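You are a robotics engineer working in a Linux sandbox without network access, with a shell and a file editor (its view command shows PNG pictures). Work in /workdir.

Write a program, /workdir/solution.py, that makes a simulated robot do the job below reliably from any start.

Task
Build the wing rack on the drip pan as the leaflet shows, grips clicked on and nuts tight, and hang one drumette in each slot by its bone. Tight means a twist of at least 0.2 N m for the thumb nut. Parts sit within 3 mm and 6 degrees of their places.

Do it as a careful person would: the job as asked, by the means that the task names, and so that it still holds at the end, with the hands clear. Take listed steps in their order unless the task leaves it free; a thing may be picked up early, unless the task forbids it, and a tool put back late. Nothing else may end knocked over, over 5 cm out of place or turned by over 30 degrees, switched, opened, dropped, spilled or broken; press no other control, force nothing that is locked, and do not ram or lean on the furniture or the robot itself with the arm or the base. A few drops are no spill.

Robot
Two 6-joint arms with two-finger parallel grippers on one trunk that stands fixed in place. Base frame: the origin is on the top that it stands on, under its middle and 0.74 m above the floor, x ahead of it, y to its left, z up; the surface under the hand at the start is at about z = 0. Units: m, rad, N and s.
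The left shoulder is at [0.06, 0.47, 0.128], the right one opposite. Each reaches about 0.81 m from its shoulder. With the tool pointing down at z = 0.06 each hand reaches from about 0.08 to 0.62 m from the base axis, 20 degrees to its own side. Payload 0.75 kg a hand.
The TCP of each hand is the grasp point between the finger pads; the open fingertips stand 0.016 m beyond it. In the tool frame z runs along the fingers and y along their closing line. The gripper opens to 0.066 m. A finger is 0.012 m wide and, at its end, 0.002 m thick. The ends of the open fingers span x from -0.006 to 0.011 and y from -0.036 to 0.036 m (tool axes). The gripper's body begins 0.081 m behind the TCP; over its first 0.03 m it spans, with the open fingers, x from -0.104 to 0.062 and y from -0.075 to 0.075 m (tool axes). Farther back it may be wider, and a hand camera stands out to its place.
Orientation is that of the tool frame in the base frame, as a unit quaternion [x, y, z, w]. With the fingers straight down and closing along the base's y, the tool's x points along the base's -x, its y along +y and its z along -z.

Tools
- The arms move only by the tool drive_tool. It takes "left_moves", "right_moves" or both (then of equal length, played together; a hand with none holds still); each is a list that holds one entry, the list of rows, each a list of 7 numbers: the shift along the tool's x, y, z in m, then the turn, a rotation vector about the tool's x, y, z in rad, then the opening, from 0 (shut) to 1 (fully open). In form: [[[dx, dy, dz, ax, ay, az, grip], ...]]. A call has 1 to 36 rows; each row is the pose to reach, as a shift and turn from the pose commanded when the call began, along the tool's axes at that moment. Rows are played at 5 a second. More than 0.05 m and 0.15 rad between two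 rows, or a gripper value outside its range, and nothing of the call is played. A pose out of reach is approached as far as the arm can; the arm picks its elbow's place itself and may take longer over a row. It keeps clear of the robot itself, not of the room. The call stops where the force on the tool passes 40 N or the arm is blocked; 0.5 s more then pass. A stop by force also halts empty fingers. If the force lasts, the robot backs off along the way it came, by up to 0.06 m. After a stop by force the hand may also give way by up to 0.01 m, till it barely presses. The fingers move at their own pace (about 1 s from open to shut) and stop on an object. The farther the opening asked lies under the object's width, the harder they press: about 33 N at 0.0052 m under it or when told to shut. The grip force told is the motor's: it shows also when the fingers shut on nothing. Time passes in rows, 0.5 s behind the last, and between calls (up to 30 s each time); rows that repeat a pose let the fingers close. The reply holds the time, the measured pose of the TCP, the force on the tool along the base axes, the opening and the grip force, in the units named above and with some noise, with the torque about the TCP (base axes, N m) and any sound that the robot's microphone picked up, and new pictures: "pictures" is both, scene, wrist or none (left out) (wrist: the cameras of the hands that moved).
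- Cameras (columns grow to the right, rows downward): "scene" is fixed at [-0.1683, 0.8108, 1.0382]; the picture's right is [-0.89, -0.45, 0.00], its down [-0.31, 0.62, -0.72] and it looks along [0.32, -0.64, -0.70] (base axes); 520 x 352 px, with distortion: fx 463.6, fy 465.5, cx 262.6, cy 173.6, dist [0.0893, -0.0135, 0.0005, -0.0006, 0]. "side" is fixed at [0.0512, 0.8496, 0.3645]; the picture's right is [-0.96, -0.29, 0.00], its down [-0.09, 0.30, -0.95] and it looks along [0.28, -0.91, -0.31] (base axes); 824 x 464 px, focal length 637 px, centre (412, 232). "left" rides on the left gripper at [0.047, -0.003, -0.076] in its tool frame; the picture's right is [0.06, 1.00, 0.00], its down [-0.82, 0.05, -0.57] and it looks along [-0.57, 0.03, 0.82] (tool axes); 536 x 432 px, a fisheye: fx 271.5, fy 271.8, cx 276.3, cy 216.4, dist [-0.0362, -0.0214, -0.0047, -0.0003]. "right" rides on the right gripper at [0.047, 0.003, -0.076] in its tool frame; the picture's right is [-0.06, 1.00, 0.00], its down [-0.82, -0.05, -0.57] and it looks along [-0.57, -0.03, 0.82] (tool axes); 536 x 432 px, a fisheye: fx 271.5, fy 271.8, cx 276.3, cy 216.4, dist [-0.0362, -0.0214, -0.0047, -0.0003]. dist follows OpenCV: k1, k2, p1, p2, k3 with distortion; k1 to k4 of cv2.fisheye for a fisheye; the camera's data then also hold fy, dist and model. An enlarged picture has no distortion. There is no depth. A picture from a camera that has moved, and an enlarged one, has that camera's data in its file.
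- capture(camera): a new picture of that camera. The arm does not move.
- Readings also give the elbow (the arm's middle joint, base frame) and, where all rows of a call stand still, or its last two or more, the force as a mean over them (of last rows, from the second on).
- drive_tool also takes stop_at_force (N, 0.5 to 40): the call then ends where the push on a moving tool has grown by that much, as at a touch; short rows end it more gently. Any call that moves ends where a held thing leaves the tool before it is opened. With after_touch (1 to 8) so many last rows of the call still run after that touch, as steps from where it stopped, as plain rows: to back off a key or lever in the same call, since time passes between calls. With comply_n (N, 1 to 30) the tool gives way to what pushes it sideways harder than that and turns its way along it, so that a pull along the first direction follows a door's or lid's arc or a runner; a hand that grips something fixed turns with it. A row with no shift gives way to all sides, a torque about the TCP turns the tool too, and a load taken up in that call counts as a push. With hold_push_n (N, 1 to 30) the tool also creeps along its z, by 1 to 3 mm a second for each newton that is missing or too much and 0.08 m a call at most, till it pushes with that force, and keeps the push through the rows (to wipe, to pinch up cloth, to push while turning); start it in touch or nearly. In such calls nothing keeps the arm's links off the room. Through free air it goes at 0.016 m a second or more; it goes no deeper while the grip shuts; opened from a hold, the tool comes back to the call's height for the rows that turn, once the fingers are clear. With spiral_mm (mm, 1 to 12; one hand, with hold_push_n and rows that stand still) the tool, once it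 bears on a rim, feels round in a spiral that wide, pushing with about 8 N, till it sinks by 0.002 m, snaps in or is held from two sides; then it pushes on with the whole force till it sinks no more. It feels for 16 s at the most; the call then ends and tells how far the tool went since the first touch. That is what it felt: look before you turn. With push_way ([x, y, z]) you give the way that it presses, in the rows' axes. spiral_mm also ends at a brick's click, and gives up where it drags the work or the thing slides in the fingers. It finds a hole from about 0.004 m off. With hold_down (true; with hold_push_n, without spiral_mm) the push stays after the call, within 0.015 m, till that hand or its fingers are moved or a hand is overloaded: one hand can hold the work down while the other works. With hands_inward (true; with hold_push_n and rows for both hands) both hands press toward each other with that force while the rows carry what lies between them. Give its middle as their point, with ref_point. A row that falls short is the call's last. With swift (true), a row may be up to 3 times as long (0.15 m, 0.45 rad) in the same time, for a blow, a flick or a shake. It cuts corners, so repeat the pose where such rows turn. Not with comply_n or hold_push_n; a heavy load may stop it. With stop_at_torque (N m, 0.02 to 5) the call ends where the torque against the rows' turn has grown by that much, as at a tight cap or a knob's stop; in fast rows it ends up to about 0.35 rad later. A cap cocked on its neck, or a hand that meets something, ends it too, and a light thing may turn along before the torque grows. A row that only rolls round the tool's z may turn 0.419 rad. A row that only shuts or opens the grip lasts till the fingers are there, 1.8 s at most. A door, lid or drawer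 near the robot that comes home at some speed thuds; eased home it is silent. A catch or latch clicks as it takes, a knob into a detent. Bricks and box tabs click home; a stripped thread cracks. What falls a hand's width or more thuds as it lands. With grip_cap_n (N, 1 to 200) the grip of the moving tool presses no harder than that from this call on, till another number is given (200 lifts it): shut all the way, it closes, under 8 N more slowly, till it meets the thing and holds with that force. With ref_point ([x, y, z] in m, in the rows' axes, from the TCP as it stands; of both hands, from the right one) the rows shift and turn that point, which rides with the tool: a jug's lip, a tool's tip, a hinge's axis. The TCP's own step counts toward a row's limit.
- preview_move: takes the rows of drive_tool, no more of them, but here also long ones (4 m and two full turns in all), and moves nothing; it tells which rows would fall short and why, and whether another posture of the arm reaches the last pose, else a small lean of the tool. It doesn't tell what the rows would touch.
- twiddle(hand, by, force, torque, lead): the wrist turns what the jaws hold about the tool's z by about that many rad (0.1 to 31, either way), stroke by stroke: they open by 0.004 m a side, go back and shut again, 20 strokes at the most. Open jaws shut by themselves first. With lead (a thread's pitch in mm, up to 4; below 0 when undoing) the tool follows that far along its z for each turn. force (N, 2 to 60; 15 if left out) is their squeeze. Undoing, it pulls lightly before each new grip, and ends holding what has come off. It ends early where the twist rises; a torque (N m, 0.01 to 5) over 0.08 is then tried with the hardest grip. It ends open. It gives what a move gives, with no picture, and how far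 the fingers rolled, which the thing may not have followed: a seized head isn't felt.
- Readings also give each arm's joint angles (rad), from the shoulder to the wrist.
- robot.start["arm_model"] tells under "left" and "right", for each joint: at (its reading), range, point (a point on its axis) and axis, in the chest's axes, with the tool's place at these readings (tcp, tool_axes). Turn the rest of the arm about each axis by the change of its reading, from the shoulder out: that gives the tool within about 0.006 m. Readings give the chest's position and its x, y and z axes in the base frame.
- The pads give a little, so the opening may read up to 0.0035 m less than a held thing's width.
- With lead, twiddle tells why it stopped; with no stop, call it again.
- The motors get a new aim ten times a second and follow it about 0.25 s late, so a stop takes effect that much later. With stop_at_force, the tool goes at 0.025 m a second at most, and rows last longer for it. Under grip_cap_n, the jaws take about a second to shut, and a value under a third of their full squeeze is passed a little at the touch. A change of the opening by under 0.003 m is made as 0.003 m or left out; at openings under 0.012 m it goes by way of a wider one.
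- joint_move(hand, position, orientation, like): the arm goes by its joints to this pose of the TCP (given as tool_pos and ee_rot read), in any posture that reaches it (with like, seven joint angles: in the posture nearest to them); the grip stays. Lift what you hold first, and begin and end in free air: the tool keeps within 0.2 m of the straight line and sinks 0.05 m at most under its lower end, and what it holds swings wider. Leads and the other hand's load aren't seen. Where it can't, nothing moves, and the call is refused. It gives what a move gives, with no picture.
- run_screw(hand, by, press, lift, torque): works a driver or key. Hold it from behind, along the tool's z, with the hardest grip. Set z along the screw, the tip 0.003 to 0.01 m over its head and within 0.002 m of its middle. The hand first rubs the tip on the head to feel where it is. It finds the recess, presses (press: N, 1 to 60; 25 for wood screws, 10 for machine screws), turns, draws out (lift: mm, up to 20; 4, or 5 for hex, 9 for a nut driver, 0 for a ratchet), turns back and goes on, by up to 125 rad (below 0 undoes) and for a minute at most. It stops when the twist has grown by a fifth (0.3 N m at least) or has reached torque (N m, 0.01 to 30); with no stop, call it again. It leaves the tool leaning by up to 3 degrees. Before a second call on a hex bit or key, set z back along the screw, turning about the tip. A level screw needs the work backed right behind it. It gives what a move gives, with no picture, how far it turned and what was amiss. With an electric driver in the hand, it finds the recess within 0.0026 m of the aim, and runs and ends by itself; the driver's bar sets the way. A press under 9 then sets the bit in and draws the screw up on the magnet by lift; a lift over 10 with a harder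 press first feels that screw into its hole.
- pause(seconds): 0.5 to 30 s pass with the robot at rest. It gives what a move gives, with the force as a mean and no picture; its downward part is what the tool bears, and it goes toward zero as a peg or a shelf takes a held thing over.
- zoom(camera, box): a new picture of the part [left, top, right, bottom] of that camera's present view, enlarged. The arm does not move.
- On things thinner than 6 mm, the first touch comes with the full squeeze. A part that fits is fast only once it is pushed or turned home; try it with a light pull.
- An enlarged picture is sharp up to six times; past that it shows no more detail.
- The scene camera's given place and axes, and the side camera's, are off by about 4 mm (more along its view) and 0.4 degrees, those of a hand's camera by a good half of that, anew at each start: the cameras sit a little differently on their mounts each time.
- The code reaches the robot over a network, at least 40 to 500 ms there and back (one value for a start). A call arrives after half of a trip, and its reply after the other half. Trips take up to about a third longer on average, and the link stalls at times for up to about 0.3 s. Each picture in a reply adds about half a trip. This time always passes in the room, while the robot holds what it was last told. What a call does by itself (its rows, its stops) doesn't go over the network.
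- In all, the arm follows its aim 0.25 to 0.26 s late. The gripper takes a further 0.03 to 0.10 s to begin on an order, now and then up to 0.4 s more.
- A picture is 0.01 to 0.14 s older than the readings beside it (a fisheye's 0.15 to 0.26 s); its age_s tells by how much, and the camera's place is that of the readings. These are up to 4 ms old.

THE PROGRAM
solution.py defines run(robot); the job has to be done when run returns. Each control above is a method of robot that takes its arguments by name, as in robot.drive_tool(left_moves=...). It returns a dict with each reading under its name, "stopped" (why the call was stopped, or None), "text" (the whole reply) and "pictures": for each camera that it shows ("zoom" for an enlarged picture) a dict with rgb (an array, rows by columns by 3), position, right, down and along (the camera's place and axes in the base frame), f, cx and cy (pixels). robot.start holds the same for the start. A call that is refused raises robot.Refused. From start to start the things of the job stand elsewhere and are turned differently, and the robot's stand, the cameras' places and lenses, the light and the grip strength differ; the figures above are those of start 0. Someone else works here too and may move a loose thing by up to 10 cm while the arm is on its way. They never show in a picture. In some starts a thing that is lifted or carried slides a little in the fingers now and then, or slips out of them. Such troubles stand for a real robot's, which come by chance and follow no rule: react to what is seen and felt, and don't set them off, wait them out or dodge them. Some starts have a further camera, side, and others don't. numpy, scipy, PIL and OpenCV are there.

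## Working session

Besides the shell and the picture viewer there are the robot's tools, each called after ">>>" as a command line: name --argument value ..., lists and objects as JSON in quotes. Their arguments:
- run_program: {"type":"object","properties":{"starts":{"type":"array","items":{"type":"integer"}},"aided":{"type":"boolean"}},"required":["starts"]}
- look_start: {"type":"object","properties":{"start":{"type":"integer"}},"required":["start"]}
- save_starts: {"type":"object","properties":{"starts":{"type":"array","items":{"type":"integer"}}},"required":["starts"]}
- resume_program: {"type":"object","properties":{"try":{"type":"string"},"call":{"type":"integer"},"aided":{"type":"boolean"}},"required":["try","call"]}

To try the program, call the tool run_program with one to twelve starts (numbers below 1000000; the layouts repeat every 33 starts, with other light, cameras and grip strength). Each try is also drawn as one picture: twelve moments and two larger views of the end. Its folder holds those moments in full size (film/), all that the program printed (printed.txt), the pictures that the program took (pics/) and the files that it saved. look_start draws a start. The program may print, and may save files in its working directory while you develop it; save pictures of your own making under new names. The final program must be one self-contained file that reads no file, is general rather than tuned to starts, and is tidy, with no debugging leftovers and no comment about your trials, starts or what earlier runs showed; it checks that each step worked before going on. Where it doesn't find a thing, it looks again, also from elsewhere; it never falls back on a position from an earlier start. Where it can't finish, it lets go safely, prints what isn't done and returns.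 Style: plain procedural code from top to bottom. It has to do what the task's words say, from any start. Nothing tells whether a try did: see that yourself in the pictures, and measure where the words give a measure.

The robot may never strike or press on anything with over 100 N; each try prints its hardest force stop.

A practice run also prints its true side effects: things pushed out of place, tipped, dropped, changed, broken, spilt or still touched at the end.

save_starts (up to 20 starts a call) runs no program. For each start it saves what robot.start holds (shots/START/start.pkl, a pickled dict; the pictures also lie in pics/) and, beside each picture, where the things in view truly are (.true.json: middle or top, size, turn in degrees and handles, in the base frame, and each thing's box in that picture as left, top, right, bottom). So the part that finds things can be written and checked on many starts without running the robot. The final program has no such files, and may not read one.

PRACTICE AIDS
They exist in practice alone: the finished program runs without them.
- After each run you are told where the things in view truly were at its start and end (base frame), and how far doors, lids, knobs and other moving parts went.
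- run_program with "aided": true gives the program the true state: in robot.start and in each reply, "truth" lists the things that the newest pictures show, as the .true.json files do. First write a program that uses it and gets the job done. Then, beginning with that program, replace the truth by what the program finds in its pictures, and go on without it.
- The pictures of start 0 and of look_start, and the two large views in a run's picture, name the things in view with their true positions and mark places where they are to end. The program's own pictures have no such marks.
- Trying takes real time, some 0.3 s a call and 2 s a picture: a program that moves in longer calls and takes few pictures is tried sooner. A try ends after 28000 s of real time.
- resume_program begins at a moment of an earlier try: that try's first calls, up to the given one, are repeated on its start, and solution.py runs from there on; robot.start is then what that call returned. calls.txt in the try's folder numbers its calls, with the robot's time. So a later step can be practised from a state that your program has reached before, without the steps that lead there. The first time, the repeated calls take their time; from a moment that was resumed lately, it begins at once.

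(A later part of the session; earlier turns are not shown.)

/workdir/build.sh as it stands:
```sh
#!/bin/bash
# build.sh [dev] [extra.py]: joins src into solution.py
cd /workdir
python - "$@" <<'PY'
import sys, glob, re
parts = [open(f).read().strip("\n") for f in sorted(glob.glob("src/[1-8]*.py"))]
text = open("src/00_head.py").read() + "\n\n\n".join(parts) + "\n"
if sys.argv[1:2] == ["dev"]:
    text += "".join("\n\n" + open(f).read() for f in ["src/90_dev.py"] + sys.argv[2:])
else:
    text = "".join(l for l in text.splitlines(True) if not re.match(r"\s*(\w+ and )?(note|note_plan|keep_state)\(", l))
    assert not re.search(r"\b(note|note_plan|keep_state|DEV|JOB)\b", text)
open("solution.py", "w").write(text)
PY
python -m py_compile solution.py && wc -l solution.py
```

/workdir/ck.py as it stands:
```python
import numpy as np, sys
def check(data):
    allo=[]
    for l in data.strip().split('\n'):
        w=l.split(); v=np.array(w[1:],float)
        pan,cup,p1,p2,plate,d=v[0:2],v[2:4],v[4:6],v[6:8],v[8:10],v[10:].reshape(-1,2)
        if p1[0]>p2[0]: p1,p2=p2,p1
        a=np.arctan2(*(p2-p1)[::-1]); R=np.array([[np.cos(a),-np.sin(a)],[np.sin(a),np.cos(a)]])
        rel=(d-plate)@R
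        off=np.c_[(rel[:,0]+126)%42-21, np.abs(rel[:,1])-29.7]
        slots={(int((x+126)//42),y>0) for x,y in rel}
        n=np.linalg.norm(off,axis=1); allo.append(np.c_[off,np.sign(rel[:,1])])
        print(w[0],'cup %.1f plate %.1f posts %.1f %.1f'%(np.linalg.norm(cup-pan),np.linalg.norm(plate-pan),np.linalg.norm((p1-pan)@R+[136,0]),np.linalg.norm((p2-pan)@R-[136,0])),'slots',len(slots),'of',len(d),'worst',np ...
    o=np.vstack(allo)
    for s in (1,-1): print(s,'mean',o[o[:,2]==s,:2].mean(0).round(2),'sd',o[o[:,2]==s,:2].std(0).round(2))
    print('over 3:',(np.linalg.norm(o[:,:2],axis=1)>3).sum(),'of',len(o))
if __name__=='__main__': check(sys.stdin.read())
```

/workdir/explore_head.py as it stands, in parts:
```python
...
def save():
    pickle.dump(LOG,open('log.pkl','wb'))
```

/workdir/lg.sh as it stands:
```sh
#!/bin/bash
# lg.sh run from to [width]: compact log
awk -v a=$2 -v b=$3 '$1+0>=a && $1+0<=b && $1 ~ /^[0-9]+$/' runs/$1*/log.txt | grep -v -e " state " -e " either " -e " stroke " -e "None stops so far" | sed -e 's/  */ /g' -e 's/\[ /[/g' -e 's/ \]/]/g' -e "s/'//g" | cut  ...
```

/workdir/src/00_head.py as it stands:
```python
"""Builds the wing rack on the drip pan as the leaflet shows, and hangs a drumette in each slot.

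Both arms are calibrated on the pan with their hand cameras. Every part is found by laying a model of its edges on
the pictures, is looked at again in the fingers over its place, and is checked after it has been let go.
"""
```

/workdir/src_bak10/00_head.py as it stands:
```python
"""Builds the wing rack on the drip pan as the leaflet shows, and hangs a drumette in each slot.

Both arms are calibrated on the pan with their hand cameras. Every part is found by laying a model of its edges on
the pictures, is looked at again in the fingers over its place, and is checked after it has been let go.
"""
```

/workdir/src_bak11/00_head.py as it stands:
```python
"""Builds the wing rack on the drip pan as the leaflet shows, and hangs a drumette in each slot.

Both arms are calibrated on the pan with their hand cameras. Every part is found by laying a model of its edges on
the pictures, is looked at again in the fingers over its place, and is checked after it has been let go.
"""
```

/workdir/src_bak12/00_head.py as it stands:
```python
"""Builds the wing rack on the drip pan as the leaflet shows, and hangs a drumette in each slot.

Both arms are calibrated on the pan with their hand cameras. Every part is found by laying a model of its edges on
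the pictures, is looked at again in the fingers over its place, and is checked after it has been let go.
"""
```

```bash
cd /workdir; ./lg.sh 051_start264 514 700 | grep -v " best \| plan \|seated" | grep -v "fit.*drumette.*plate" | cut -c1-130 | head -70
```

```text
 514 894.9 STEP left drumette 1
 517 900.8 fit 001_1 drumette 0.54 d[0.3 0.9 1.] r[0.2 -0.6 5.] 
 517 900.8 INJECT deep 6.50
 521 906.9 take drumette miss [0.2 -0.6 0.5] width 14.00 force 29.20 moved [-0. 0.5 -1.]
 525 913.5 fit 003_2 plate 0.60 d[0.6 -0.9 0.8] r[0.1 0.1 -0.3] 
 531 921.0 fit 005_4 plate 0.62 d[0. 0.2 0.7] r[0.2 0.1 -0.2] 
 531 921.0 hang in [-0.1 0.4 16.1] [-2.9, 6.0, -1.9]
 533 923.8 hang down [0.2 0.3 11.8] room -10.96 [3.5, -2.7, 3.1]
 537 928.4 fit 006_6 plate 0.65 d[-0.2 -0.2 0.4] r[0.1 0.1 0.2] 
 538 928.4 STEP left drumette 2
 540 932.7 fit 008_8 drumette 0.47 d[-0.3 0.5 1.1] r[-0.1 -0.6 5.1] 
 540 932.7 INJECT deep 8
 544 938.7 take drumette miss [-0.7 0.2 0.7] width 13.70 force 28.90 moved [0.7 -0.3 -1.2]
 548 945.3 fit 010_9 plate 0.60 d[0. -0.1 0.6] r[0.1 -0. 0.1] 
 554 952.8 fit 012_11 plate 0.59 d[0.2 -0.3 0.4] r[0.3 0.1 -0.1] 
 554 952.8 hang in [-0.1 0.2 15.1] [-2.5, 5.6, -1.3]
 555 954.5 hang down [-0.1 -0.4 14.1] room -12.04 [-3.5, 7.7, -0.6]
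 559 959.1 fit 013_13 plate 0.62 d[-0.1 0.3 0.2] r[0.1 0. 0.2] 
 560 959.1 STEP left drumette 3
 562 963.5 fit 015_15 drumette 0.56 d[1.4 0.6 0.3] r[-0. 0.3 -6.9] 
 562 963.5 INJECT deep 5
 570 973.6 take drumette miss [0.5 -0.3 1.1] width 15.00 force 29.10 moved [-1.1 0.7 -1.7]
 574 980.0 fit 017_16 plate 0.58 d[-0.2 0.1 0.6] r[0.1 -0. -0.1] 
 580 987.5 fit 019_18 plate 0.57 d[0.3 -0.4 0.3] r[0.1 0.1 0.1] 
 580 987.5 hang in [0.7 -1.4 14.6] [-1.8, 5.6, -1.2]
 581 989.4 hang down [0.5 -0.4 11.] room -9.49 [-1.5, 4.6, -0.8]
 585 994.0 fit 020_20 plate 0.61 d[-0.2 0.3 0.2] r[-0. 0. 0.1] 
 586 994.0 STEP left drumette 4
 588 998.7 fit 022_22 drumette 0.60 d[-1.1 0.4 1.9] r[-0.3 0. 25.7] 
 588 998.7 INJECT deep 8
 597 1010.2 take drumette miss [0.3 0.4 1.2] width 13.70 force 29.10 moved [-0.7 -0.2 -1.7]
 601 1017.2 fit 024_23 plate 0.54 d[0.3 -0.5 0.5] r[0.1 0.3 -0.2] 
 601 1017.2 INJECT lie
 607 1024.8 fit 026_25 plate 0.16 d[0. 0. 0.] r[0. 0. 0.] REJECTED
 607 1024.8 fit 026_26 plate 0.58 d[3.5 -20. 0.7] r[0.1 -0.1 0.9] 
 607 1024.8 hang in [2.5 28.7 10.] [-3.8, 13.8, -0.2]
 613 1032.1 fit 028_28 plate 0.68 d[0.5 0.6 0.5] r[-0.1 0.1 -0.4] 
 613 1032.1 hang in [-0.6 1.3 14.8] [-2.1, 8.6, -1.3]
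 616 1035.8 hang down [0.8 0.8 11.9] room -11.12 [1.8, -3.9, 2.2]
 620 1040.3 fit 029_30 plate 0.65 d[-0.6 1. -0.1] r[-0.3 -0. -0.1] 
 621 1040.3 STEP left drumette 5
 623 1045.4 fit 031_32 drumette 0.55 d[-1.6 0.8 1.3] r[0.5 0.4 9.8] 
 623 1045.4 INJECT deep 7
 627 1051.6 take drumette miss [-0.2 0. 0.4] width 14.00 force 29.10 moved [0.2 -0.6 -0.6]
 631 1059.0 fit 033_33 plate 0.59 d[0.3 -0.1 0.1] r[-0.1 0.2 -0.2] 
 637 1066.6 fit 035_35 plate 0.63 d[-0. -0.3 0.2] r[-0. -0.1 0.] 
 637 1066.6 hang in [-1.6 -0.3 12.3] [-0.6, 4.2, -0.6]
 638 1068.4 hang down [-0.2 -0.3 10.5] room -9.39 [1.5, -2.8, 0.1]
 642 1073.0 fit 036_37 plate 0.65 d[-0.1 0.9 -0.1] r[-0.3 0. 0.2] 
 643 1073.0 STEP left drumette 6
 645 1077.8 fit 038_39 drumette 0.56 d[1.3 -0.3 1.9] r[0.1 -0.2 31.3] 
 645 1077.8 INJECT deep 0
 651 1086.2 take drumette miss [0.1 0.3 0.9] width 16.60 force 28.60 moved [-0. -0.6 -0.5]
 655 1093.2 fit 040_40 plate 0.59 d[0.3 -1.1 0.1] r[0. 0.2 -0.] 
 661 1100.9 fit 042_42 plate 0.61 d[0.1 -0.8 -0.1] r[0.2 0. -0.1] 
 661 1100.9 hang in [-1.5 0.9 8.3] [-0.9, 7.2, -1.2]
 662 1102.8 hang down [-0. 0.5 3.5] room -2.60 [-0.7, 3.4, 7.6]
 666 1107.3 fit 043_44 plate 0.61 d[-0.3 1.8 0.2] r[-0.3 0. 0.2] 
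 667 1107.3 STEP last look at left drumette 1
 669 1111.0 fit 045_46 plate 0.59 d[-0.6 -0.4 -0.1] r[-0. 0. -0.] 
 670 1111.0 STEP last look at left drumette 2
 672 1113.6 fit 047_48 plate 0.60 d[-0.1 0.1 -0.1] r[-0. -0.1 0.1] 
 673 1113.6 STEP last look at left drumette 3
 675 1116.5 fit 049_50 plate 0.59 d[0.1 -0.2 -0.] r[-0. -0.1 0.] 
 676 1116.5 STEP last look at left drumette 4
 678 1119.9 fit 051_52 plate 0.65 d[-0. -0.1 -0.2] r[-0.2 -0.1 0.1] 
 679 1119.9 STEP last look at left drumette 5
 681 1122.8 fit 053_54 plate 0.65 d[0.1 0.6 0.1] r[-0.2 0. 0.1] 
 682 1122.8 STEP last look at left drumette 6
 684 1125.6 fit 055_56 plate 0.63 d[-0.4 0.4 0.1] r[-0.2 0.1 -0.] 
```

```bash
cd /workdir && ./build.sh && awk 'length>120' solution.py | wc -l && cp -r src src_bak13 && cp solution.py final_b.txt && diff final_a.txt final_b.txt; python -m pyflakes solution.py 2>&1 | head -5
```

```text
2489 solution.py
0
1473c1473
<     least = dict(grip=0.4, nut=0.12, drumette=0.12 * (tilt_of(pose_of(thing)[1]) > 30 * DEG)).get(thing["name"])
---
>     least = dict(grip=0.4, nut=0.12, drumette=0.12).get(thing["name"])
1477,1479c1477,1483
<     points = np.array([spot_on(thing, x * length, y * width, height)
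<                        for x in (-0.7, -0.35, 0.35, 0.7) for y in (-0.5, 0, 0.5)])
<     pixels, solids = project(view, points), [solid for solid in blockers(view) if solid[0] is not thing]
---
>     patch = box(np.array([-0.7, -0.35, 0.35, 0.7]) * length, np.array([-0.5, 0, 0.5]) * width, [height])
>     solids = [solid for solid in blockers(view) if solid[0] is not thing]
>     if thing["name"] == "drumette":   # the colour is the meat's, which the bone may hide
>         patch = box(range(-10, 11, 4), range(-10, 11, 4), (8, 18, 28)) * MM
>         solids += solids_of(thing, pose_of(thing), thing["shape"])[1:]
>     points = np.array([spot_on(thing, *point) for point in patch])
>     pixels = project(view, points)
2017,2018c2021,2025
<     carry_along(shift)
<     if not fit(views, parts[-1:], 0.3):
---
>     for doubt, need in ((shift, 0.3), (10, 0.4)):
>         carry_along(doubt)
>         if fit(views, parts[-1:], need):
>             break
>     else:
2107c2114
<     support, turned = bearers(name, place)[-1:], STANDING[name][3] / 2
---
>     support, turned, need = bearers(name, place)[-1:], STANDING[name][3] / 2, 0.36 if name == "drumette" else 0.3
2123c2130
<         if refit(views, [thing] + support * (name != "plate"), guesses, 0.3) and looks_right(views[0], thing):
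---
>         if refit(views, [thing] + support * (name != "plate"), guesses, need) and looks_right(views[0], thing):
2197,2198c2204,2206
<         bring(hand, drumette, out(0.05), 0.01, 0.015)
<         bring(hand, drumette, out(0.028), 0.01, 0.01)
---
>         lift = np.clip(0.0065 - finger_room(drumette, place), 0.01, 0.015)
>         bring(hand, drumette, out(0.05), lift, 0.015)
>         bring(hand, drumette, out(0.028), lift, 0.01)
2200c2208
<         if slide_home(hand, drumette, place, 0.01):
---
>         if slide_home(hand, drumette, place, lift):
2202c2210
<     bring(hand, drumette, out(0.05), 0.01, 0.01)
---
>     bring(hand, drumette, out(0.05), lift, 0.01)
2209a2218,2223
> def finger_room(drumette, place):
>     """How high over the plate the fingertips would be with the knuckle down in this place."""
>     goal = target("drumette", place)
>     return lowest_of(tool_for(drumette, goal), fingers_shape(29)) - goal[0][2] - KNUCKLE * MM
> 
> 
2216,2218c2230
<     goal = target("drumette", place)
<     room = lowest_of(tool_for(drumette, goal), fingers_shape(29)) - goal[0][2] - KNUCKLE * MM
<     bring(hand, drumette, place, max(0.0015 - room, 0.001), 0.004)
---
>     bring(hand, drumette, place, max(0.0015 - finger_room(drumette, place), 0.001), 0.004)
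python3.13: No module named pyflakes
```

>>> run_program --starts '[279,280,281,282,283,284,285,286,287,288]'

```text
start 279: the program ran to its end; ended at 1331 s after 820 calls; force stops 0; side effects: none; picture: runs/052_start279/film.png
truly, at the start (base frame, m): drip pan middle [0.328, 0.069, 0.019], turned -89.0 degrees; steam cup middle [0.401, -0.442, 0.014], turned 23.0 degrees; rack post middle [0.419, -0.132, 0.07], turned -89.0 degrees; rack post middle [0.507, -0.131, 0.07], turned -89.0 degrees; slotted rack plate middle [0.339, 0.264, 0.03], turned -90.0 degrees; glazed drumette middle [0.245, 0.461, 0.047], turned 110.0 degrees; glazed drumette middle [0.265, 0.403, 0.047], turned 177.0 degrees; glazed drumette middle [0.307, 0.483, 0.047], turned -116.0 degrees; glazed drumette middle [0.328, 0.425, 0.047], turned -49.0 degrees; glazed drumette middle [0.369, 0.506, 0.047], turned 18.0 degrees; glazed drumette middle [0.39, 0.448, 0.047], turned 85.0 degrees; glazed drumette middle [0.272, -0.258, 0.047], turned 121.0 degrees; glazed drumette middle [0.272, -0.321, 0.047], turned -172.0 degrees; glazed drumette middle [0.338, -0.259, 0.047], turned -105.0 degrees; glazed drumette middle [0.339, -0.321, 0.047], turned -38.0 degrees; glazed drumette middle [0.405, -0.259, 0.047], turned 29.0 degrees
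truly, at the end (base frame, m): drip pan middle [0.239, 0.053, 0.019], turned -91.0 degrees; steam cup middle [0.238, 0.052, 0.018], turned 112.0 degrees; rack post middle [0.103, 0.056, 0.066], turned -3.0 degrees; rack post middle [0.375, 0.049, 0.066], turned -3.0 degrees; slotted rack plate middle [0.239, 0.053, 0.121], turned -91.0 degrees; glazed drumette middle [0.262, 0.082, 0.088], turned 18.0 degrees; glazed drumette middle [0.135, 0.085, 0.088], turned 116.0 degrees; glazed drumette middle [0.219, 0.082, 0.088], turned 147.0 degrees; glazed drumette middle [0.345, 0.079, 0.088], turned -117.0 degrees; glazed drumette middle [0.177, 0.082, 0.088], turned -59.0 degrees; glazed drumette middle [0.304, 0.08, 0.088], turned -5.0 degrees; glazed drumette middle [0.133, 0.025, 0.088], turned -156.0 degrees; glazed drumette middle [0.258, 0.023, 0.088], turned -122.0 degrees; glazed drumette middle [0.342, 0.022, 0.088], turned -61.0 degrees; glazed drumette middle [0.217, 0.025, 0.088], turned 7.0 degrees; glazed drumette middle [0.3, 0.024, 0.088], turned 89.0 degrees
The rack is built and all twelve drumettes hang.

start 280: the program ran to its end; ended at 1536 s after 864 calls; force stops 0; side effects: none; picture: runs/052_start280/film.png
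truly, at the start (base frame, m): drip pan middle [0.37, 0.064, 0.019], turned -90.0 degrees; steam cup middle [0.146, -0.338, 0.014], turned -163.0 degrees; rack post middle [0.413, -0.135, 0.07], turned -90.0 degrees; rack post middle [0.501, -0.135, 0.07], turned -90.0 degrees; slotted rack plate middle [0.326, 0.26, 0.03], turned -91.0 degrees; glazed drumette middle [0.29, 0.491, 0.047], turned 70.0 degrees; glazed drumette middle [0.268, 0.432, 0.047], turned 137.0 degrees; glazed drumette middle [0.351, 0.468, 0.047], turned -156.0 degrees; glazed drumette middle [0.331, 0.409, 0.047], turned -89.0 degrees; glazed drumette middle [0.414, 0.446, 0.047], turned -22.0 degrees; glazed drumette middle [0.394, 0.388, 0.047], turned 45.0 degrees; glazed drumette middle [0.272, -0.259, 0.047], turned 121.0 degrees; glazed drumette middle [0.271, -0.321, 0.047], turned -172.0 degrees; glazed drumette middle [0.338, -0.26, 0.047], turned -105.0 degrees; glazed drumette middle [0.338, -0.321, 0.047], turned -38.0 degrees; glazed drumette middle [0.404, -0.259, 0.047], turned 29.0 degrees
truly, at the end (base frame, m): drip pan middle [0.25, 0.051, 0.019], turned -92.0 degrees; steam cup middle [0.25, 0.051, 0.018], turned 13.0 degrees; rack post middle [0.114, 0.055, 0.066], turned -93.0 degrees; rack post middle [0.386, 0.046, 0.066], turned -3.0 degrees; slotted rack plate middle [0.25, 0.051, 0.121], turned -92.0 degrees; glazed drumette middle [0.188, 0.082, 0.088], turned -14.0 degrees; glazed drumette middle [0.314, 0.077, 0.088], turned 59.0 degrees; glazed drumette middle [0.228, 0.082, 0.088], turned 118.0 degrees; glazed drumette middle [0.355, 0.075, 0.088], turned -168.0 degrees; glazed drumette middle [0.271, 0.078, 0.088], turned -91.0 degrees; glazed drumette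 middle [0.145, 0.085, 0.088], turned 0.0 degrees; glazed drumette middle [0.143, 0.025, 0.088], turned 173.0 degrees; glazed drumette middle [0.269, 0.019, 0.088], turned -152.0 degrees; glazed drumette middle [0.355, 0.017, 0.088], turned -93.0 degrees; glazed drumette middle [0.228, 0.021, 0.088], turned 30.0 degrees; glazed drumette middle [0.312, 0.019, 0.088], turned 87.0 degrees
The rack is built and all twelve drumettes hang.

start 281: the program ran to its end; ended at 1414 s after 868 calls; force stops 0; side effects: none; picture: runs/052_start281/film.png
truly, at the start (base frame, m): drip pan middle [0.373, -0.04, 0.019], turned -90.0 degrees; steam cup middle [0.276, -0.536, 0.014], turned -142.0 degrees; rack post middle [0.413, -0.235, 0.07], turned -90.0 degrees; rack post middle [0.501, -0.235, 0.07], turned -90.0 degrees; slotted rack plate middle [0.336, 0.17, 0.03], turned -89.0 degrees; glazed drumette middle [0.286, 0.36, 0.047], turned 89.0 degrees; glazed drumette middle [0.284, 0.298, 0.047], turned 156.0 degrees; glazed drumette middle [0.351, 0.358, 0.047], turned -137.0 degrees; glazed drumette middle [0.351, 0.296, 0.047], turned -70.0 degrees; glazed drumette middle [0.418, 0.357, 0.047], turned -3.0 degrees; glazed drumette middle [0.417, 0.296, 0.047], turned 64.0 degrees; glazed drumette middle [0.272, -0.359, 0.047], turned 121.0 degrees; glazed drumette middle [0.271, -0.421, 0.047], turned -172.0 degrees; glazed drumette middle [0.338, -0.36, 0.047], turned -105.0 degrees; glazed drumette middle [0.338, -0.421, 0.047], turned -38.0 degrees; glazed drumette middle [0.404, -0.359, 0.047], turned 29.0 degrees
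truly, at the end (base frame, m): drip pan middle [0.252, -0.046, 0.019], turned -89.0 degrees; steam cup middle [0.251, -0.046, 0.018], turned -50.0 degrees; rack post middle [0.117, -0.049, 0.066], turned 0.0 degrees; rack post middle [0.388, -0.042, 0.066], turned 1.0 degrees; slotted rack plate middle [0.252, -0.045, 0.121], turned -89.0 degrees; glazed drumette middle [0.274, -0.015, 0.088], turned 44.0 degrees; glazed drumette middle [0.314, -0.014, 0.088], turned 121.0 degrees; glazed drumette middle [0.23, -0.017, 0.088], turned 153.0 degrees; glazed drumette middle [0.356, -0.014, 0.088], turned -122.0 degrees; glazed drumette middle [0.147, -0.019, 0.088], turned -90.0 degrees; glazed drumette middle [0.189, -0.016, 0.088], turned 32.0 degrees; glazed drumette middle [0.314, -0.072, 0.088], turned 180.0 degrees; glazed drumette middle [0.273, -0.074, 0.088], turned -89.0 degrees; glazed drumette middle [0.357, -0.071, 0.088], turned -29.0 degrees; glazed drumette middle [0.231, -0.073, 0.088], turned 63.0 degrees; glazed drumette middle [0.146, -0.076, 0.088], turned 118.0 degrees
The rack is built and all twelve drumettes hang.

start 282: the program ran to its end; ended at 1699 s after 924 calls; force stops 0; side effects: none; picture: runs/052_start282/film.png
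truly, at the start (base frame, m): drip pan middle [0.373, -0.04, 0.019], turned -90.0 degrees; steam cup middle [0.555, -0.347, 0.014], turned -25.0 degrees; rack post middle [0.413, -0.235, 0.07], turned -90.0 degrees; rack post middle [0.501, -0.235, 0.07], turned -90.0 degrees; slotted rack plate middle [0.345, 0.164, 0.03], turned -98.0 degrees; glazed drumette middle [0.35, 0.364, 0.047], turned 91.0 degrees; glazed drumette middle [0.351, 0.302, 0.047], turned 158.0 degrees; glazed drumette middle [0.415, 0.365, 0.047], turned -135.0 degrees; glazed drumette middle [0.417, 0.303, 0.047], turned -68.0 degrees; glazed drumette middle [0.482, 0.367, 0.047], turned -1.0 degrees; glazed drumette middle [0.483, 0.305, 0.047], turned 66.0 degrees; glazed drumette middle [0.237, -0.376, 0.047], turned 104.0 degrees; glazed drumette middle [0.219, -0.436, 0.047], turned 171.0 degrees; glazed drumette middle [0.3, -0.396, 0.047], turned -122.0 degrees; glazed drumette middle [0.283, -0.456, 0.047], turned -55.0 degrees; glazed drumette middle [0.364, -0.415, 0.047], turned 12.0 degrees
truly, at the end (base frame, m): drip pan middle [0.251, -0.04, 0.019], turned -90.0 degrees; steam cup middle [0.252, -0.04, 0.018], turned -53.0 degrees; rack post middle [0.115, -0.041, 0.066], turned -1.0 degrees; rack post middle [0.387, -0.041, 0.066], turned -2.0 degrees; slotted rack plate middle [0.25, -0.04, 0.121], turned -90.0 degrees; glazed drumette middle [0.228, -0.011, 0.088], turned 20.0 degrees; glazed drumette middle [0.354, -0.012, 0.088], turned 120.0 degrees; glazed drumette middle [0.186, -0.011, 0.088], turned 141.0 degrees; glazed drumette middle [0.271, -0.011, 0.088], turned -114.0 degrees; glazed drumette middle [0.145, -0.012, 0.088], turned -91.0 degrees; glazed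 drumette middle [0.313, -0.011, 0.088], turned 15.0 degrees; glazed drumette middle [0.356, -0.069, 0.088], turned 179.0 degrees; glazed drumette middle [0.272, -0.07, 0.088], turned -63.0 degrees; glazed drumette middle [0.147, -0.068, 0.088], turned 34.0 degrees; glazed drumette middle [0.23, -0.068, 0.088], turned 32.0 degrees; glazed drumette middle [0.313, -0.069, 0.088], turned 118.0 degrees
Trouble: the right hand was stopped: stopped in row 19 (right hand): the held thing left the tool; the commanded pose is now the measured one
Trouble: a drumette is not where it was
The rack is built and all twelve drumettes hang.

start 283: the program ran to its end; ended at 1423 s after 903 calls; force stops 0; side effects: none; picture: runs/052_start283/film.png
truly, at the start (base frame, m): drip pan middle [0.323, 0.01, 0.019], turned -90.0 degrees; steam cup middle [0.106, 0.02, 0.014], turned 139.0 degrees; rack post middle [0.352, -0.178, 0.07], turned -85.0 degrees; rack post middle [0.44, -0.171, 0.07], turned -85.0 degrees; slotted rack plate middle [0.288, 0.219, 0.03], turned -90.0 degrees; glazed drumette middle [0.332, 0.401, 0.047], turned 108.0 degrees; glazed drumette middle [0.351, 0.341, 0.047], turned 175.0 degrees; glazed drumette middle [0.395, 0.42, 0.047], turned -118.0 degrees; glazed drumette middle [0.415, 0.361, 0.047], turned -51.0 degrees; glazed drumette middle [0.459, 0.441, 0.047], turned 16.0 degrees; glazed drumette middle [0.477, 0.383, 0.047], turned 83.0 degrees; glazed drumette middle [0.285, -0.379, 0.047], turned 143.0 degrees; glazed drumette middle [0.308, -0.437, 0.047], turned -150.0 degrees; glazed drumette middle [0.347, -0.355, 0.047], turned -83.0 degrees; glazed drumette middle [0.37, -0.412, 0.047], turned -16.0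 degrees; glazed drumette middle [0.408, -0.33, 0.047], turned 51.0 degrees
truly, at the end (base frame, m): drip pan middle [0.241, 0.047, 0.019], turned -92.0 degrees; steam cup middle [0.242, 0.048, 0.018], turned 138.0 degrees; rack post middle [0.377, 0.043, 0.066], turned -4.0 degrees; rack post middle [0.105, 0.052, 0.066], turned -3.0 degrees; slotted rack plate middle [0.241, 0.047, 0.121], turned -92.0 degrees; glazed drumette middle [0.139, 0.081, 0.088], turned 59.0 degrees; glazed drumette middle [0.348, 0.072, 0.088], turned 118.0 degrees; glazed drumette middle [0.264, 0.075, 0.088], turned 168.0 degrees; glazed drumette middle [0.306, 0.073, 0.088], turned -93.0 degrees; glazed drumette middle [0.18, 0.078, 0.088], turned -90.0 degrees; glazed drumette middle [0.222, 0.077, 0.088], turned 0.0 degrees; glazed drumette middle [0.259, 0.018, 0.088], turned -172.0 degrees; glazed drumette middle [0.176, 0.021, 0.088], turned -64.0 degrees; glazed drumette middle [0.303, 0.016, 0.088], turned -23.0 degrees; glazed drumette middle [0.219, 0.019, 0.088], turned 88.0 degrees; glazed drumette middle [0.344, 0.015, 0.088], turned 60.0 degrees
The rack is built and all twelve drumettes hang.

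start 284: the program ran to its end; ended at 1366 s after 843 calls; force stops 0; side effects: none; picture: runs/052_start284/film.png
truly, at the start (base frame, m): drip pan middle [0.374, 0.023, 0.019], turned -92.0 degrees; steam cup middle [0.499, -0.38, 0.014], turned 43.0 degrees; rack post middle [0.305, -0.171, 0.07], turned -93.0 degrees; rack post middle [0.393, -0.176, 0.07], turned -93.0 degrees; slotted rack plate middle [0.373, 0.205, 0.03], turned -90.0 degrees; glazed drumette middle [0.289, 0.43, 0.047], turned 76.0 degrees; glazed drumette middle [0.273, 0.37, 0.047], turned 143.0 degrees; glazed drumette middle [0.352, 0.414, 0.047], turned -150.0 degrees; glazed drumette middle [0.338, 0.353, 0.047], turned -83.0 degrees; glazed drumette middle [0.417, 0.398, 0.047], turned -16.0 degrees; glazed drumette middle [0.402, 0.338, 0.047], turned 51.0 degrees; glazed drumette middle [0.272, -0.308, 0.047], turned 121.0 degrees; glazed drumette middle [0.272, -0.371, 0.047], turned -172.0 degrees; glazed drumette middle [0.338, -0.309, 0.047], turned -105.0 degrees; glazed drumette middle [0.339, -0.371, 0.047], turned -38.0 degrees; glazed drumette middle [0.405, -0.309, 0.047], turned 29.0 degrees
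truly, at the end (base frame, m): drip pan middle [0.254, 0.033, 0.019], turned -86.0 degrees; steam cup middle [0.255, 0.032, 0.018], turned 108.0 degrees; rack post middle [0.119, 0.023, 0.066], turned -86.0 degrees; rack post middle [0.39, 0.042, 0.066], turned 4.0 degrees; slotted rack plate middle [0.255, 0.033, 0.121], turned -86.0 degrees; glazed drumette middle [0.234, 0.06, 0.088], turned -25.0 degrees; glazed drumette middle [0.316, 0.066, 0.088], turned 67.0 degrees; glazed drumette middle [0.274, 0.064, 0.088], turned 120.0 degrees; glazed drumette middle [0.147, 0.054, 0.088], turned -145.0 degrees; glazed drumette middle [0.191, 0.057, 0.088], turned -61.0 degrees; glazed drumette middle [0.359, 0.07, 0.088], turned 30.0 degrees; glazed drumette middle [0.235, 0.004, 0.088], turned 167.0 degrees; glazed drumette middle [0.277, 0.006, 0.088], turned -117.0 degrees; glazed drumette middle [0.363, 0.011, 0.088], turned -83.0 degrees; glazed drumette middle [0.152, -0.002, 0.088], turned 9.0 degrees; glazed drumette middle [0.319, 0.009, 0.088], turned 40.0 degrees
The rack is built and all twelve drumettes hang.

start 285: the program ran to its end; ended at 1688 s after 880 calls; force stops 0; side effects: none; picture: runs/052_start285/film.png
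truly, at the start (base frame, m): drip pan middle [0.359, 0.068, 0.019], turned -90.0 degrees; steam cup middle [0.336, -0.435, 0.014], turned 117.0 degrees; rack post middle [0.345, -0.125, 0.07], turned -90.0 degrees; rack post middle [0.433, -0.125, 0.07], turned -90.0 degrees; slotted rack plate middle [0.297, 0.261, 0.03], turned -93.0 degrees; glazed drumette middle [0.242, 0.46, 0.047], turned 103.0 degrees; glazed drumette middle [0.255, 0.399, 0.047], turned 170.0 degrees; glazed drumette middle [0.306, 0.473, 0.047], turned -123.0 degrees; glazed drumette middle [0.321, 0.413, 0.047], turned -56.0 degrees; glazed drumette middle [0.372, 0.489, 0.047], turned 11.0 degrees; glazed drumette middle [0.385, 0.429, 0.047], turned 78.0 degrees; glazed drumette middle [0.262, -0.256, 0.047], turned 124.0 degrees; glazed drumette middle [0.265, -0.318, 0.047], turned -169.0 degrees; glazed drumette middle [0.328, -0.254, 0.047], turned -102.0 degrees; glazed drumette middle [0.332, -0.315, 0.047], turned -35.0 degrees; glazed drumette middle [0.395, -0.249, 0.047], turned 32.0 degrees
truly, at the end (base frame, m): drip pan middle [0.241, 0.06, 0.019], turned -92.0 degrees; steam cup middle [0.24, 0.06, 0.018], turned -154.0 degrees; rack post middle [0.105, 0.066, 0.066], turned -94.0 degrees; rack post middle [0.377, 0.054, 0.066], turned -94.0 degrees; slotted rack plate middle [0.241, 0.06, 0.121], turned -92.0 degrees; glazed drumette middle [0.264, 0.088, 0.088], turned 2.0 degrees; glazed drumette middle [0.138, 0.093, 0.088], turned 111.0 degrees; glazed drumette middle [0.22, 0.091, 0.088], turned 147.0 degrees; glazed drumette middle [0.346, 0.085, 0.088], turned -115.0 degrees; glazed drumette middle [0.178, 0.092, 0.088], turned -62.0 degrees; glazed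 drumette middle [0.307, 0.087, 0.088], turned -7.0 degrees; glazed drumette middle [0.302, 0.029, 0.088], turned 125.0 degrees; glazed drumette middle [0.26, 0.029, 0.088], turned -119.0 degrees; glazed drumette middle [0.343, 0.027, 0.088], turned -119.0 degrees; glazed drumette middle [0.218, 0.032, 0.088], turned 20.0 degrees; glazed drumette middle [0.135, 0.035, 0.088], turned 111.0 degrees
The rack is built and all twelve drumettes hang.

start 286: the program ran to its end; ended at 1384 s after 869 calls; force stops 0; side effects: none; picture: runs/052_start286/film.png
truly, at the start (base frame, m): drip pan middle [0.275, 0.048, 0.019], turned -90.0 degrees; steam cup middle [0.209, -0.45, 0.014], turned 69.0 degrees; rack post middle [0.363, -0.135, 0.07], turned -90.0 degrees; rack post middle [0.451, -0.135, 0.07], turned -90.0 degrees; slotted rack plate middle [0.271, 0.253, 0.03], turned -84.0 degrees; glazed drumette middle [0.333, 0.455, 0.047], turned 86.0 degrees; glazed drumette middle [0.328, 0.393, 0.047], turned 153.0 degrees; glazed drumette middle [0.398, 0.449, 0.047], turned -140.0 degrees; glazed drumette middle [0.394, 0.387, 0.047], turned -73.0 degrees; glazed drumette middle [0.465, 0.444, 0.047], turned -6.0 degrees; glazed drumette middle [0.46, 0.383, 0.047], turned 61.0 degrees; glazed drumette middle [0.216, -0.264, 0.047], turned 123.0 degrees; glazed drumette middle [0.217, -0.326, 0.047], turned -170.0 degrees; glazed drumette middle [0.282, -0.263, 0.047], turned -103.0 degrees; glazed drumette middle [0.284, -0.325, 0.047], turned -36.0 degrees; glazed drumette middle [0.348, -0.26, 0.047], turned 31.0 degrees
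truly, at the end (base frame, m): drip pan middle [0.254, 0.053, 0.019], turned -90.0 degrees; steam cup middle [0.253, 0.052, 0.018], turned -21.0 degrees; rack post middle [0.118, 0.053, 0.066], turned -92.0 degrees; rack post middle [0.389, 0.053, 0.066], turned -1.0 degrees; slotted rack plate middle [0.254, 0.053, 0.121], turned -90.0 degrees; glazed drumette middle [0.277, 0.082, 0.088], turned -3.0 degrees; glazed drumette middle [0.359, 0.083, 0.088], turned 145.0 degrees; glazed drumette middle [0.233, 0.084, 0.088], turned 120.0 degrees; glazed drumette middle [0.317, 0.083, 0.088], turned -150.0 degrees; glazed drumette middle [0.192, 0.082, 0.088], turned -88.0 degrees; glazed drumette middle [0.151, 0.082, 0.088], turned -43.0 degrees; glazed drumette middle [0.315, 0.024, 0.088], turned 130.0 degrees; glazed drumette middle [0.148, 0.024, 0.088], turned -91.0 degrees; glazed drumette middle [0.359, 0.024, 0.088], turned -57.0 degrees; glazed drumette middle [0.274, 0.025, 0.088], turned 3.0 degrees; glazed drumette middle [0.232, 0.025, 0.088], turned 90.0 degrees
The rack is built and all twelve drumettes hang.

start 287: the program ran to its end; ended at 1715 s after 842 calls; force stops 0; side effects: none; picture: runs/052_start287/film.png
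truly, at the start (base frame, m): drip pan middle [0.35, -0.074, 0.019], turned -90.0 degrees; steam cup middle [0.177, -0.571, 0.014], turned 148.0 degrees; rack post middle [0.388, -0.272, 0.07], turned -87.0 degrees; rack post middle [0.475, -0.267, 0.07], turned -87.0 degrees; slotted rack plate middle [0.372, 0.124, 0.03], turned -91.0 degrees; glazed drumette middle [0.348, 0.311, 0.047], turned 86.0 degrees; glazed drumette middle [0.343, 0.249, 0.047], turned 153.0 degrees; glazed drumette middle [0.414, 0.306, 0.047], turned -140.0 degrees; glazed drumette middle [0.41, 0.244, 0.047], turned -73.0 degrees; glazed drumette middle [0.48, 0.301, 0.047], turned -6.0 degrees; glazed drumette middle [0.476, 0.24, 0.047], turned 61.0 degrees; glazed drumette middle [0.286, -0.396, 0.047], turned 122.0 degrees; glazed drumette middle [0.286, -0.459, 0.047], turned -171.0 degrees; glazed drumette middle [0.352, -0.397, 0.047], turned -104.0 degrees; glazed drumette middle [0.353, -0.459, 0.047], turned -37.0 degrees; glazed drumette middle [0.419, -0.395, 0.047], turned 30.0 degrees
truly, at the end (base frame, m): drip pan middle [0.246, -0.06, 0.019], turned -88.0 degrees; steam cup middle [0.246, -0.059, 0.018], turned 91.0 degrees; rack post middle [0.111, -0.066, 0.066], turned 2.0 degrees; rack post middle [0.382, -0.055, 0.066], turned 1.0 degrees; slotted rack plate middle [0.246, -0.06, 0.121], turned -88.0 degrees; glazed drumette middle [0.266, -0.03, 0.088], turned 69.0 degrees; glazed drumette middle [0.348, -0.027, 0.088], turned 120.0 degrees; glazed drumette middle [0.223, -0.031, 0.088], turned 152.0 degrees; glazed drumette middle [0.139, -0.035, 0.088], turned -147.0 degrees; glazed drumette middle [0.181, -0.034, 0.088], turned -62.0 degrees; glazed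 drumette middle [0.308, -0.029, 0.088], turned 39.0 degrees; glazed drumette middle [0.31, -0.086, 0.088], turned -179.0 degrees; glazed drumette middle [0.269, -0.088, 0.088], turned -88.0 degrees; glazed drumette middle [0.143, -0.092, 0.088], turned -4.0 degrees; glazed drumette middle [0.227, -0.089, 0.088], turned 41.0 degrees; glazed drumette middle [0.353, -0.084, 0.088], turned 92.0 degrees
Trouble: the right hand was stopped: stopped in row 5 (right hand): the held thing left the tool; the commanded pose is now the measured one
The rack is built and all twelve drumettes hang.

start 288: the program ran to its end; ended at 1595 s after 881 calls; force stops 0; side effects: none; picture: runs/052_start288/film.png
truly, at the start (base frame, m): drip pan middle [0.359, 0.061, 0.019], turned -86.0 degrees; steam cup middle [0.59, -0.366, 0.014], turned -108.0 degrees; rack post middle [0.37, -0.128, 0.07], turned -90.0 degrees; rack post middle [0.458, -0.128, 0.07], turned -90.0 degrees; slotted rack plate middle [0.38, 0.264, 0.03], turned -91.0 degrees; glazed drumette middle [0.353, 0.448, 0.047], turned 89.0 degrees; glazed drumette middle [0.352, 0.386, 0.047], turned 156.0 degrees; glazed drumette middle [0.419, 0.446, 0.047], turned -137.0 degrees; glazed drumette middle [0.419, 0.384, 0.047], turned -70.0 degrees; glazed drumette middle [0.486, 0.446, 0.047], turned -3.0 degrees; glazed drumette middle [0.485, 0.384, 0.047], turned 64.0 degrees; glazed drumette middle [0.218, -0.297, 0.047], turned 134.0 degrees; glazed drumette middle [0.232, -0.359, 0.047], turned -159.0 degrees; glazed drumette middle [0.283, -0.284, 0.047], turned -92.0 degrees; glazed drumette middle [0.297, -0.344, 0.047], turned -25.0 degrees; glazed drumette middle [0.348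, -0.269, 0.047], turned 42.0 degrees
truly, at the end (base frame, m): drip pan middle [0.245, 0.05, 0.019], turned -93.0 degrees; steam cup middle [0.245, 0.05, 0.018], turned 1.0 degrees; rack post middle [0.109, 0.056, 0.066], turned -93.0 degrees; rack post middle [0.381, 0.043, 0.066], turned -4.0 degrees; slotted rack plate middle [0.245, 0.049, 0.121], turned -93.0 degrees; glazed drumette middle [0.269, 0.077, 0.088], turned 41.0 degrees; glazed drumette middle [0.141, 0.083, 0.088], turned 87.0 degrees; glazed drumette middle [0.225, 0.079, 0.088], turned 145.0 degrees; glazed drumette middle [0.351, 0.072, 0.088], turned -139.0 degrees; glazed drumette middle [0.184, 0.08, 0.088], turned -89.0 degrees; glazed drumette middle [0.31, 0.075, 0.088], turned -34.0 degrees; glazed drumette middle [0.138, 0.025, 0.088], turned -178.0 degrees; glazed drumette middle [0.181, 0.023, 0.088], turned -122.0 degrees; glazed drumette middle [0.347, 0.015, 0.088], turned -91.0 degrees; glazed drumette middle [0.223, 0.021, 0.088], turned 32.0 degrees; glazed drumette middle [0.307, 0.018, 0.088], turned 58.0 degrees
Trouble: a cup is not where it was
Trouble: the right hand was stopped: stopped in row 7 (right hand): the held thing left the tool; the commanded pose is now the measured one
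The rack is built and all twelve drumettes hang.
```

```bash
cd /workdir && cmp solution.py final_b.txt && python ck.py <<'E'
279 239 53 238 52 103 56 375 49 239 53 262 82 135 85 219 82 345 79 177 82 304 80 133 25 258 23 342 22 217 25 300 24
280 250 51 250 51 114 55 386 46 250 51 188 82 314 77 228 82 355 75 271 78 145 85 143 25 269 19 355 17 228 21 312 19
281 252 -46 251 -46 117 -49 388 -42 252 -45 274 -15 314 -14 230 -17 356 -14 147 -19 189 -16 314 -72 273 -74 357 -71 231 -73 146 -76
282 251 -40 252 -40 115 -41 387 -41 250 -40 228 -11 354 -12 186 -11 271 -11 145 -12 313 -11 356 -69 272 -70 147 -68 230 -68 313 -69
283 241 47 242 48 377 43 105 52 241 47 139 81 348 72 264 75 306 73 180 78 222 77 259 18 176 21 303 16 219 19 344 15
284 254 33 255 32 119 23 390 42 255 33 234 60 316 66 274 64 147 54 191 57 359 70 235 4 277 6 363 11 152 -2 319 9
285 241 60 240 60 105 66 377 54 241 60 264 88 138 93 220 91 346 85 178 92 307 87 302 29 260 29 343 27 218 32 135 35
286 254 53 253 52 118 53 389 53 254 53 277 82 359 83 233 84 317 83 192 82 151 82 315 24 148 24 359 24 274 25 232 25
287 246 -60 246 -59 111 -66 382 -55 246 -60 266 -30 348 -27 223 -31 139 -35 181 -34 308 -29 310 -86 269 -88 143 -92 227 -89 353 -84
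288 245 50 245 50 109 56 381 43 245 49 269 77 141 83 225 79 351 72 184 80 310 75 138 25 181 23 347 15 223 21 307 18
E
python - <<'E'
from PIL import Image, ImageDraw
import glob
ims=[]
for s in range(279,289):
    f=sorted(glob.glob(f'runs/052_start{s}/film/11_*.png'))[0]
    im=Image.open(f).convert('RGB')
    ImageDraw.Draw(im).text((4,4),str(s),fill=(255,255,0))
    ims.append(im)
w,h=ims[0].size
M=Image.new('RGB',(w*3,h*4))
for i,im in enumerate(ims): M.paste(im,((i%3)*w,(i//3)*h))
M.save('v/ends052.png')
E
for s in 282 287 288; do echo $s; grep "pause" runs/052_start$s/calls.txt | tr '\n' ';'; echo; done
```

```text
279 cup 1.4 plate 0.0 posts 0.5 0.5 slots 11 of 11 worst [1.8 2.3 2.6] [-1.3 -2.3]
280 cup 0.0 plate 0.0 posts 0.5 0.5 slots 11 of 11 worst [2.1 2.2 2.4] [-0.9 -2.2]
281 cup 1.0 plate 1.0 posts 1.1 0.5 slots 11 of 11 worst [2.  2.3 2.4] [-0.7 -2.3]
282 cup 1.0 plate 1.0 posts 1.0 1.0 slots 11 of 11 worst [2.  2.  2.6] [ 2.  -1.7]
283 cup 1.4 plate 0.0 posts 0.5 0.5 slots 11 of 11 worst [1.9 2.1 2.4] [-2.1 -1.3]
284 cup 1.4 plate 1.0 posts 0.8 0.6 slots 11 of 11 worst [2.  2.3 2.4] [-1.  -2.2]
285 cup 1.0 plate 0.0 posts 0.1 0.1 slots 11 of 11 worst [1.6 1.8 2.1] [-1.6 -1.2]
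286 cup 1.4 plate 0.0 posts 0.0 1.0 slots 11 of 11 worst [2.1 2.1 2.1] [ 2.  -0.7]
287 cup 1.0 plate 0.0 posts 1.0 0.5 slots 11 of 11 worst [1.7 1.9 2.1] [ 0.8 -1.9]
288 cup 0.0 plate 1.0 posts 0.5 0.5 slots 11 of 11 worst [1.7 1.7 1.7] [ 0.6 -1.6]
1 mean [ 0.18 -0.69] sd [1.   0.77]
-1 mean [-0.36 -0.86] sd [0.94 0.87]
over 3: 0 of 110
282
748 1391.4 s pause;832 1540.1 s pause;923 1695.6 s pause;
287
267 602.1 s pause;841 1710.8 s pause;
288
139 316.7 s pause;156 349.2 s pause;880 1591.4 s pause;
```

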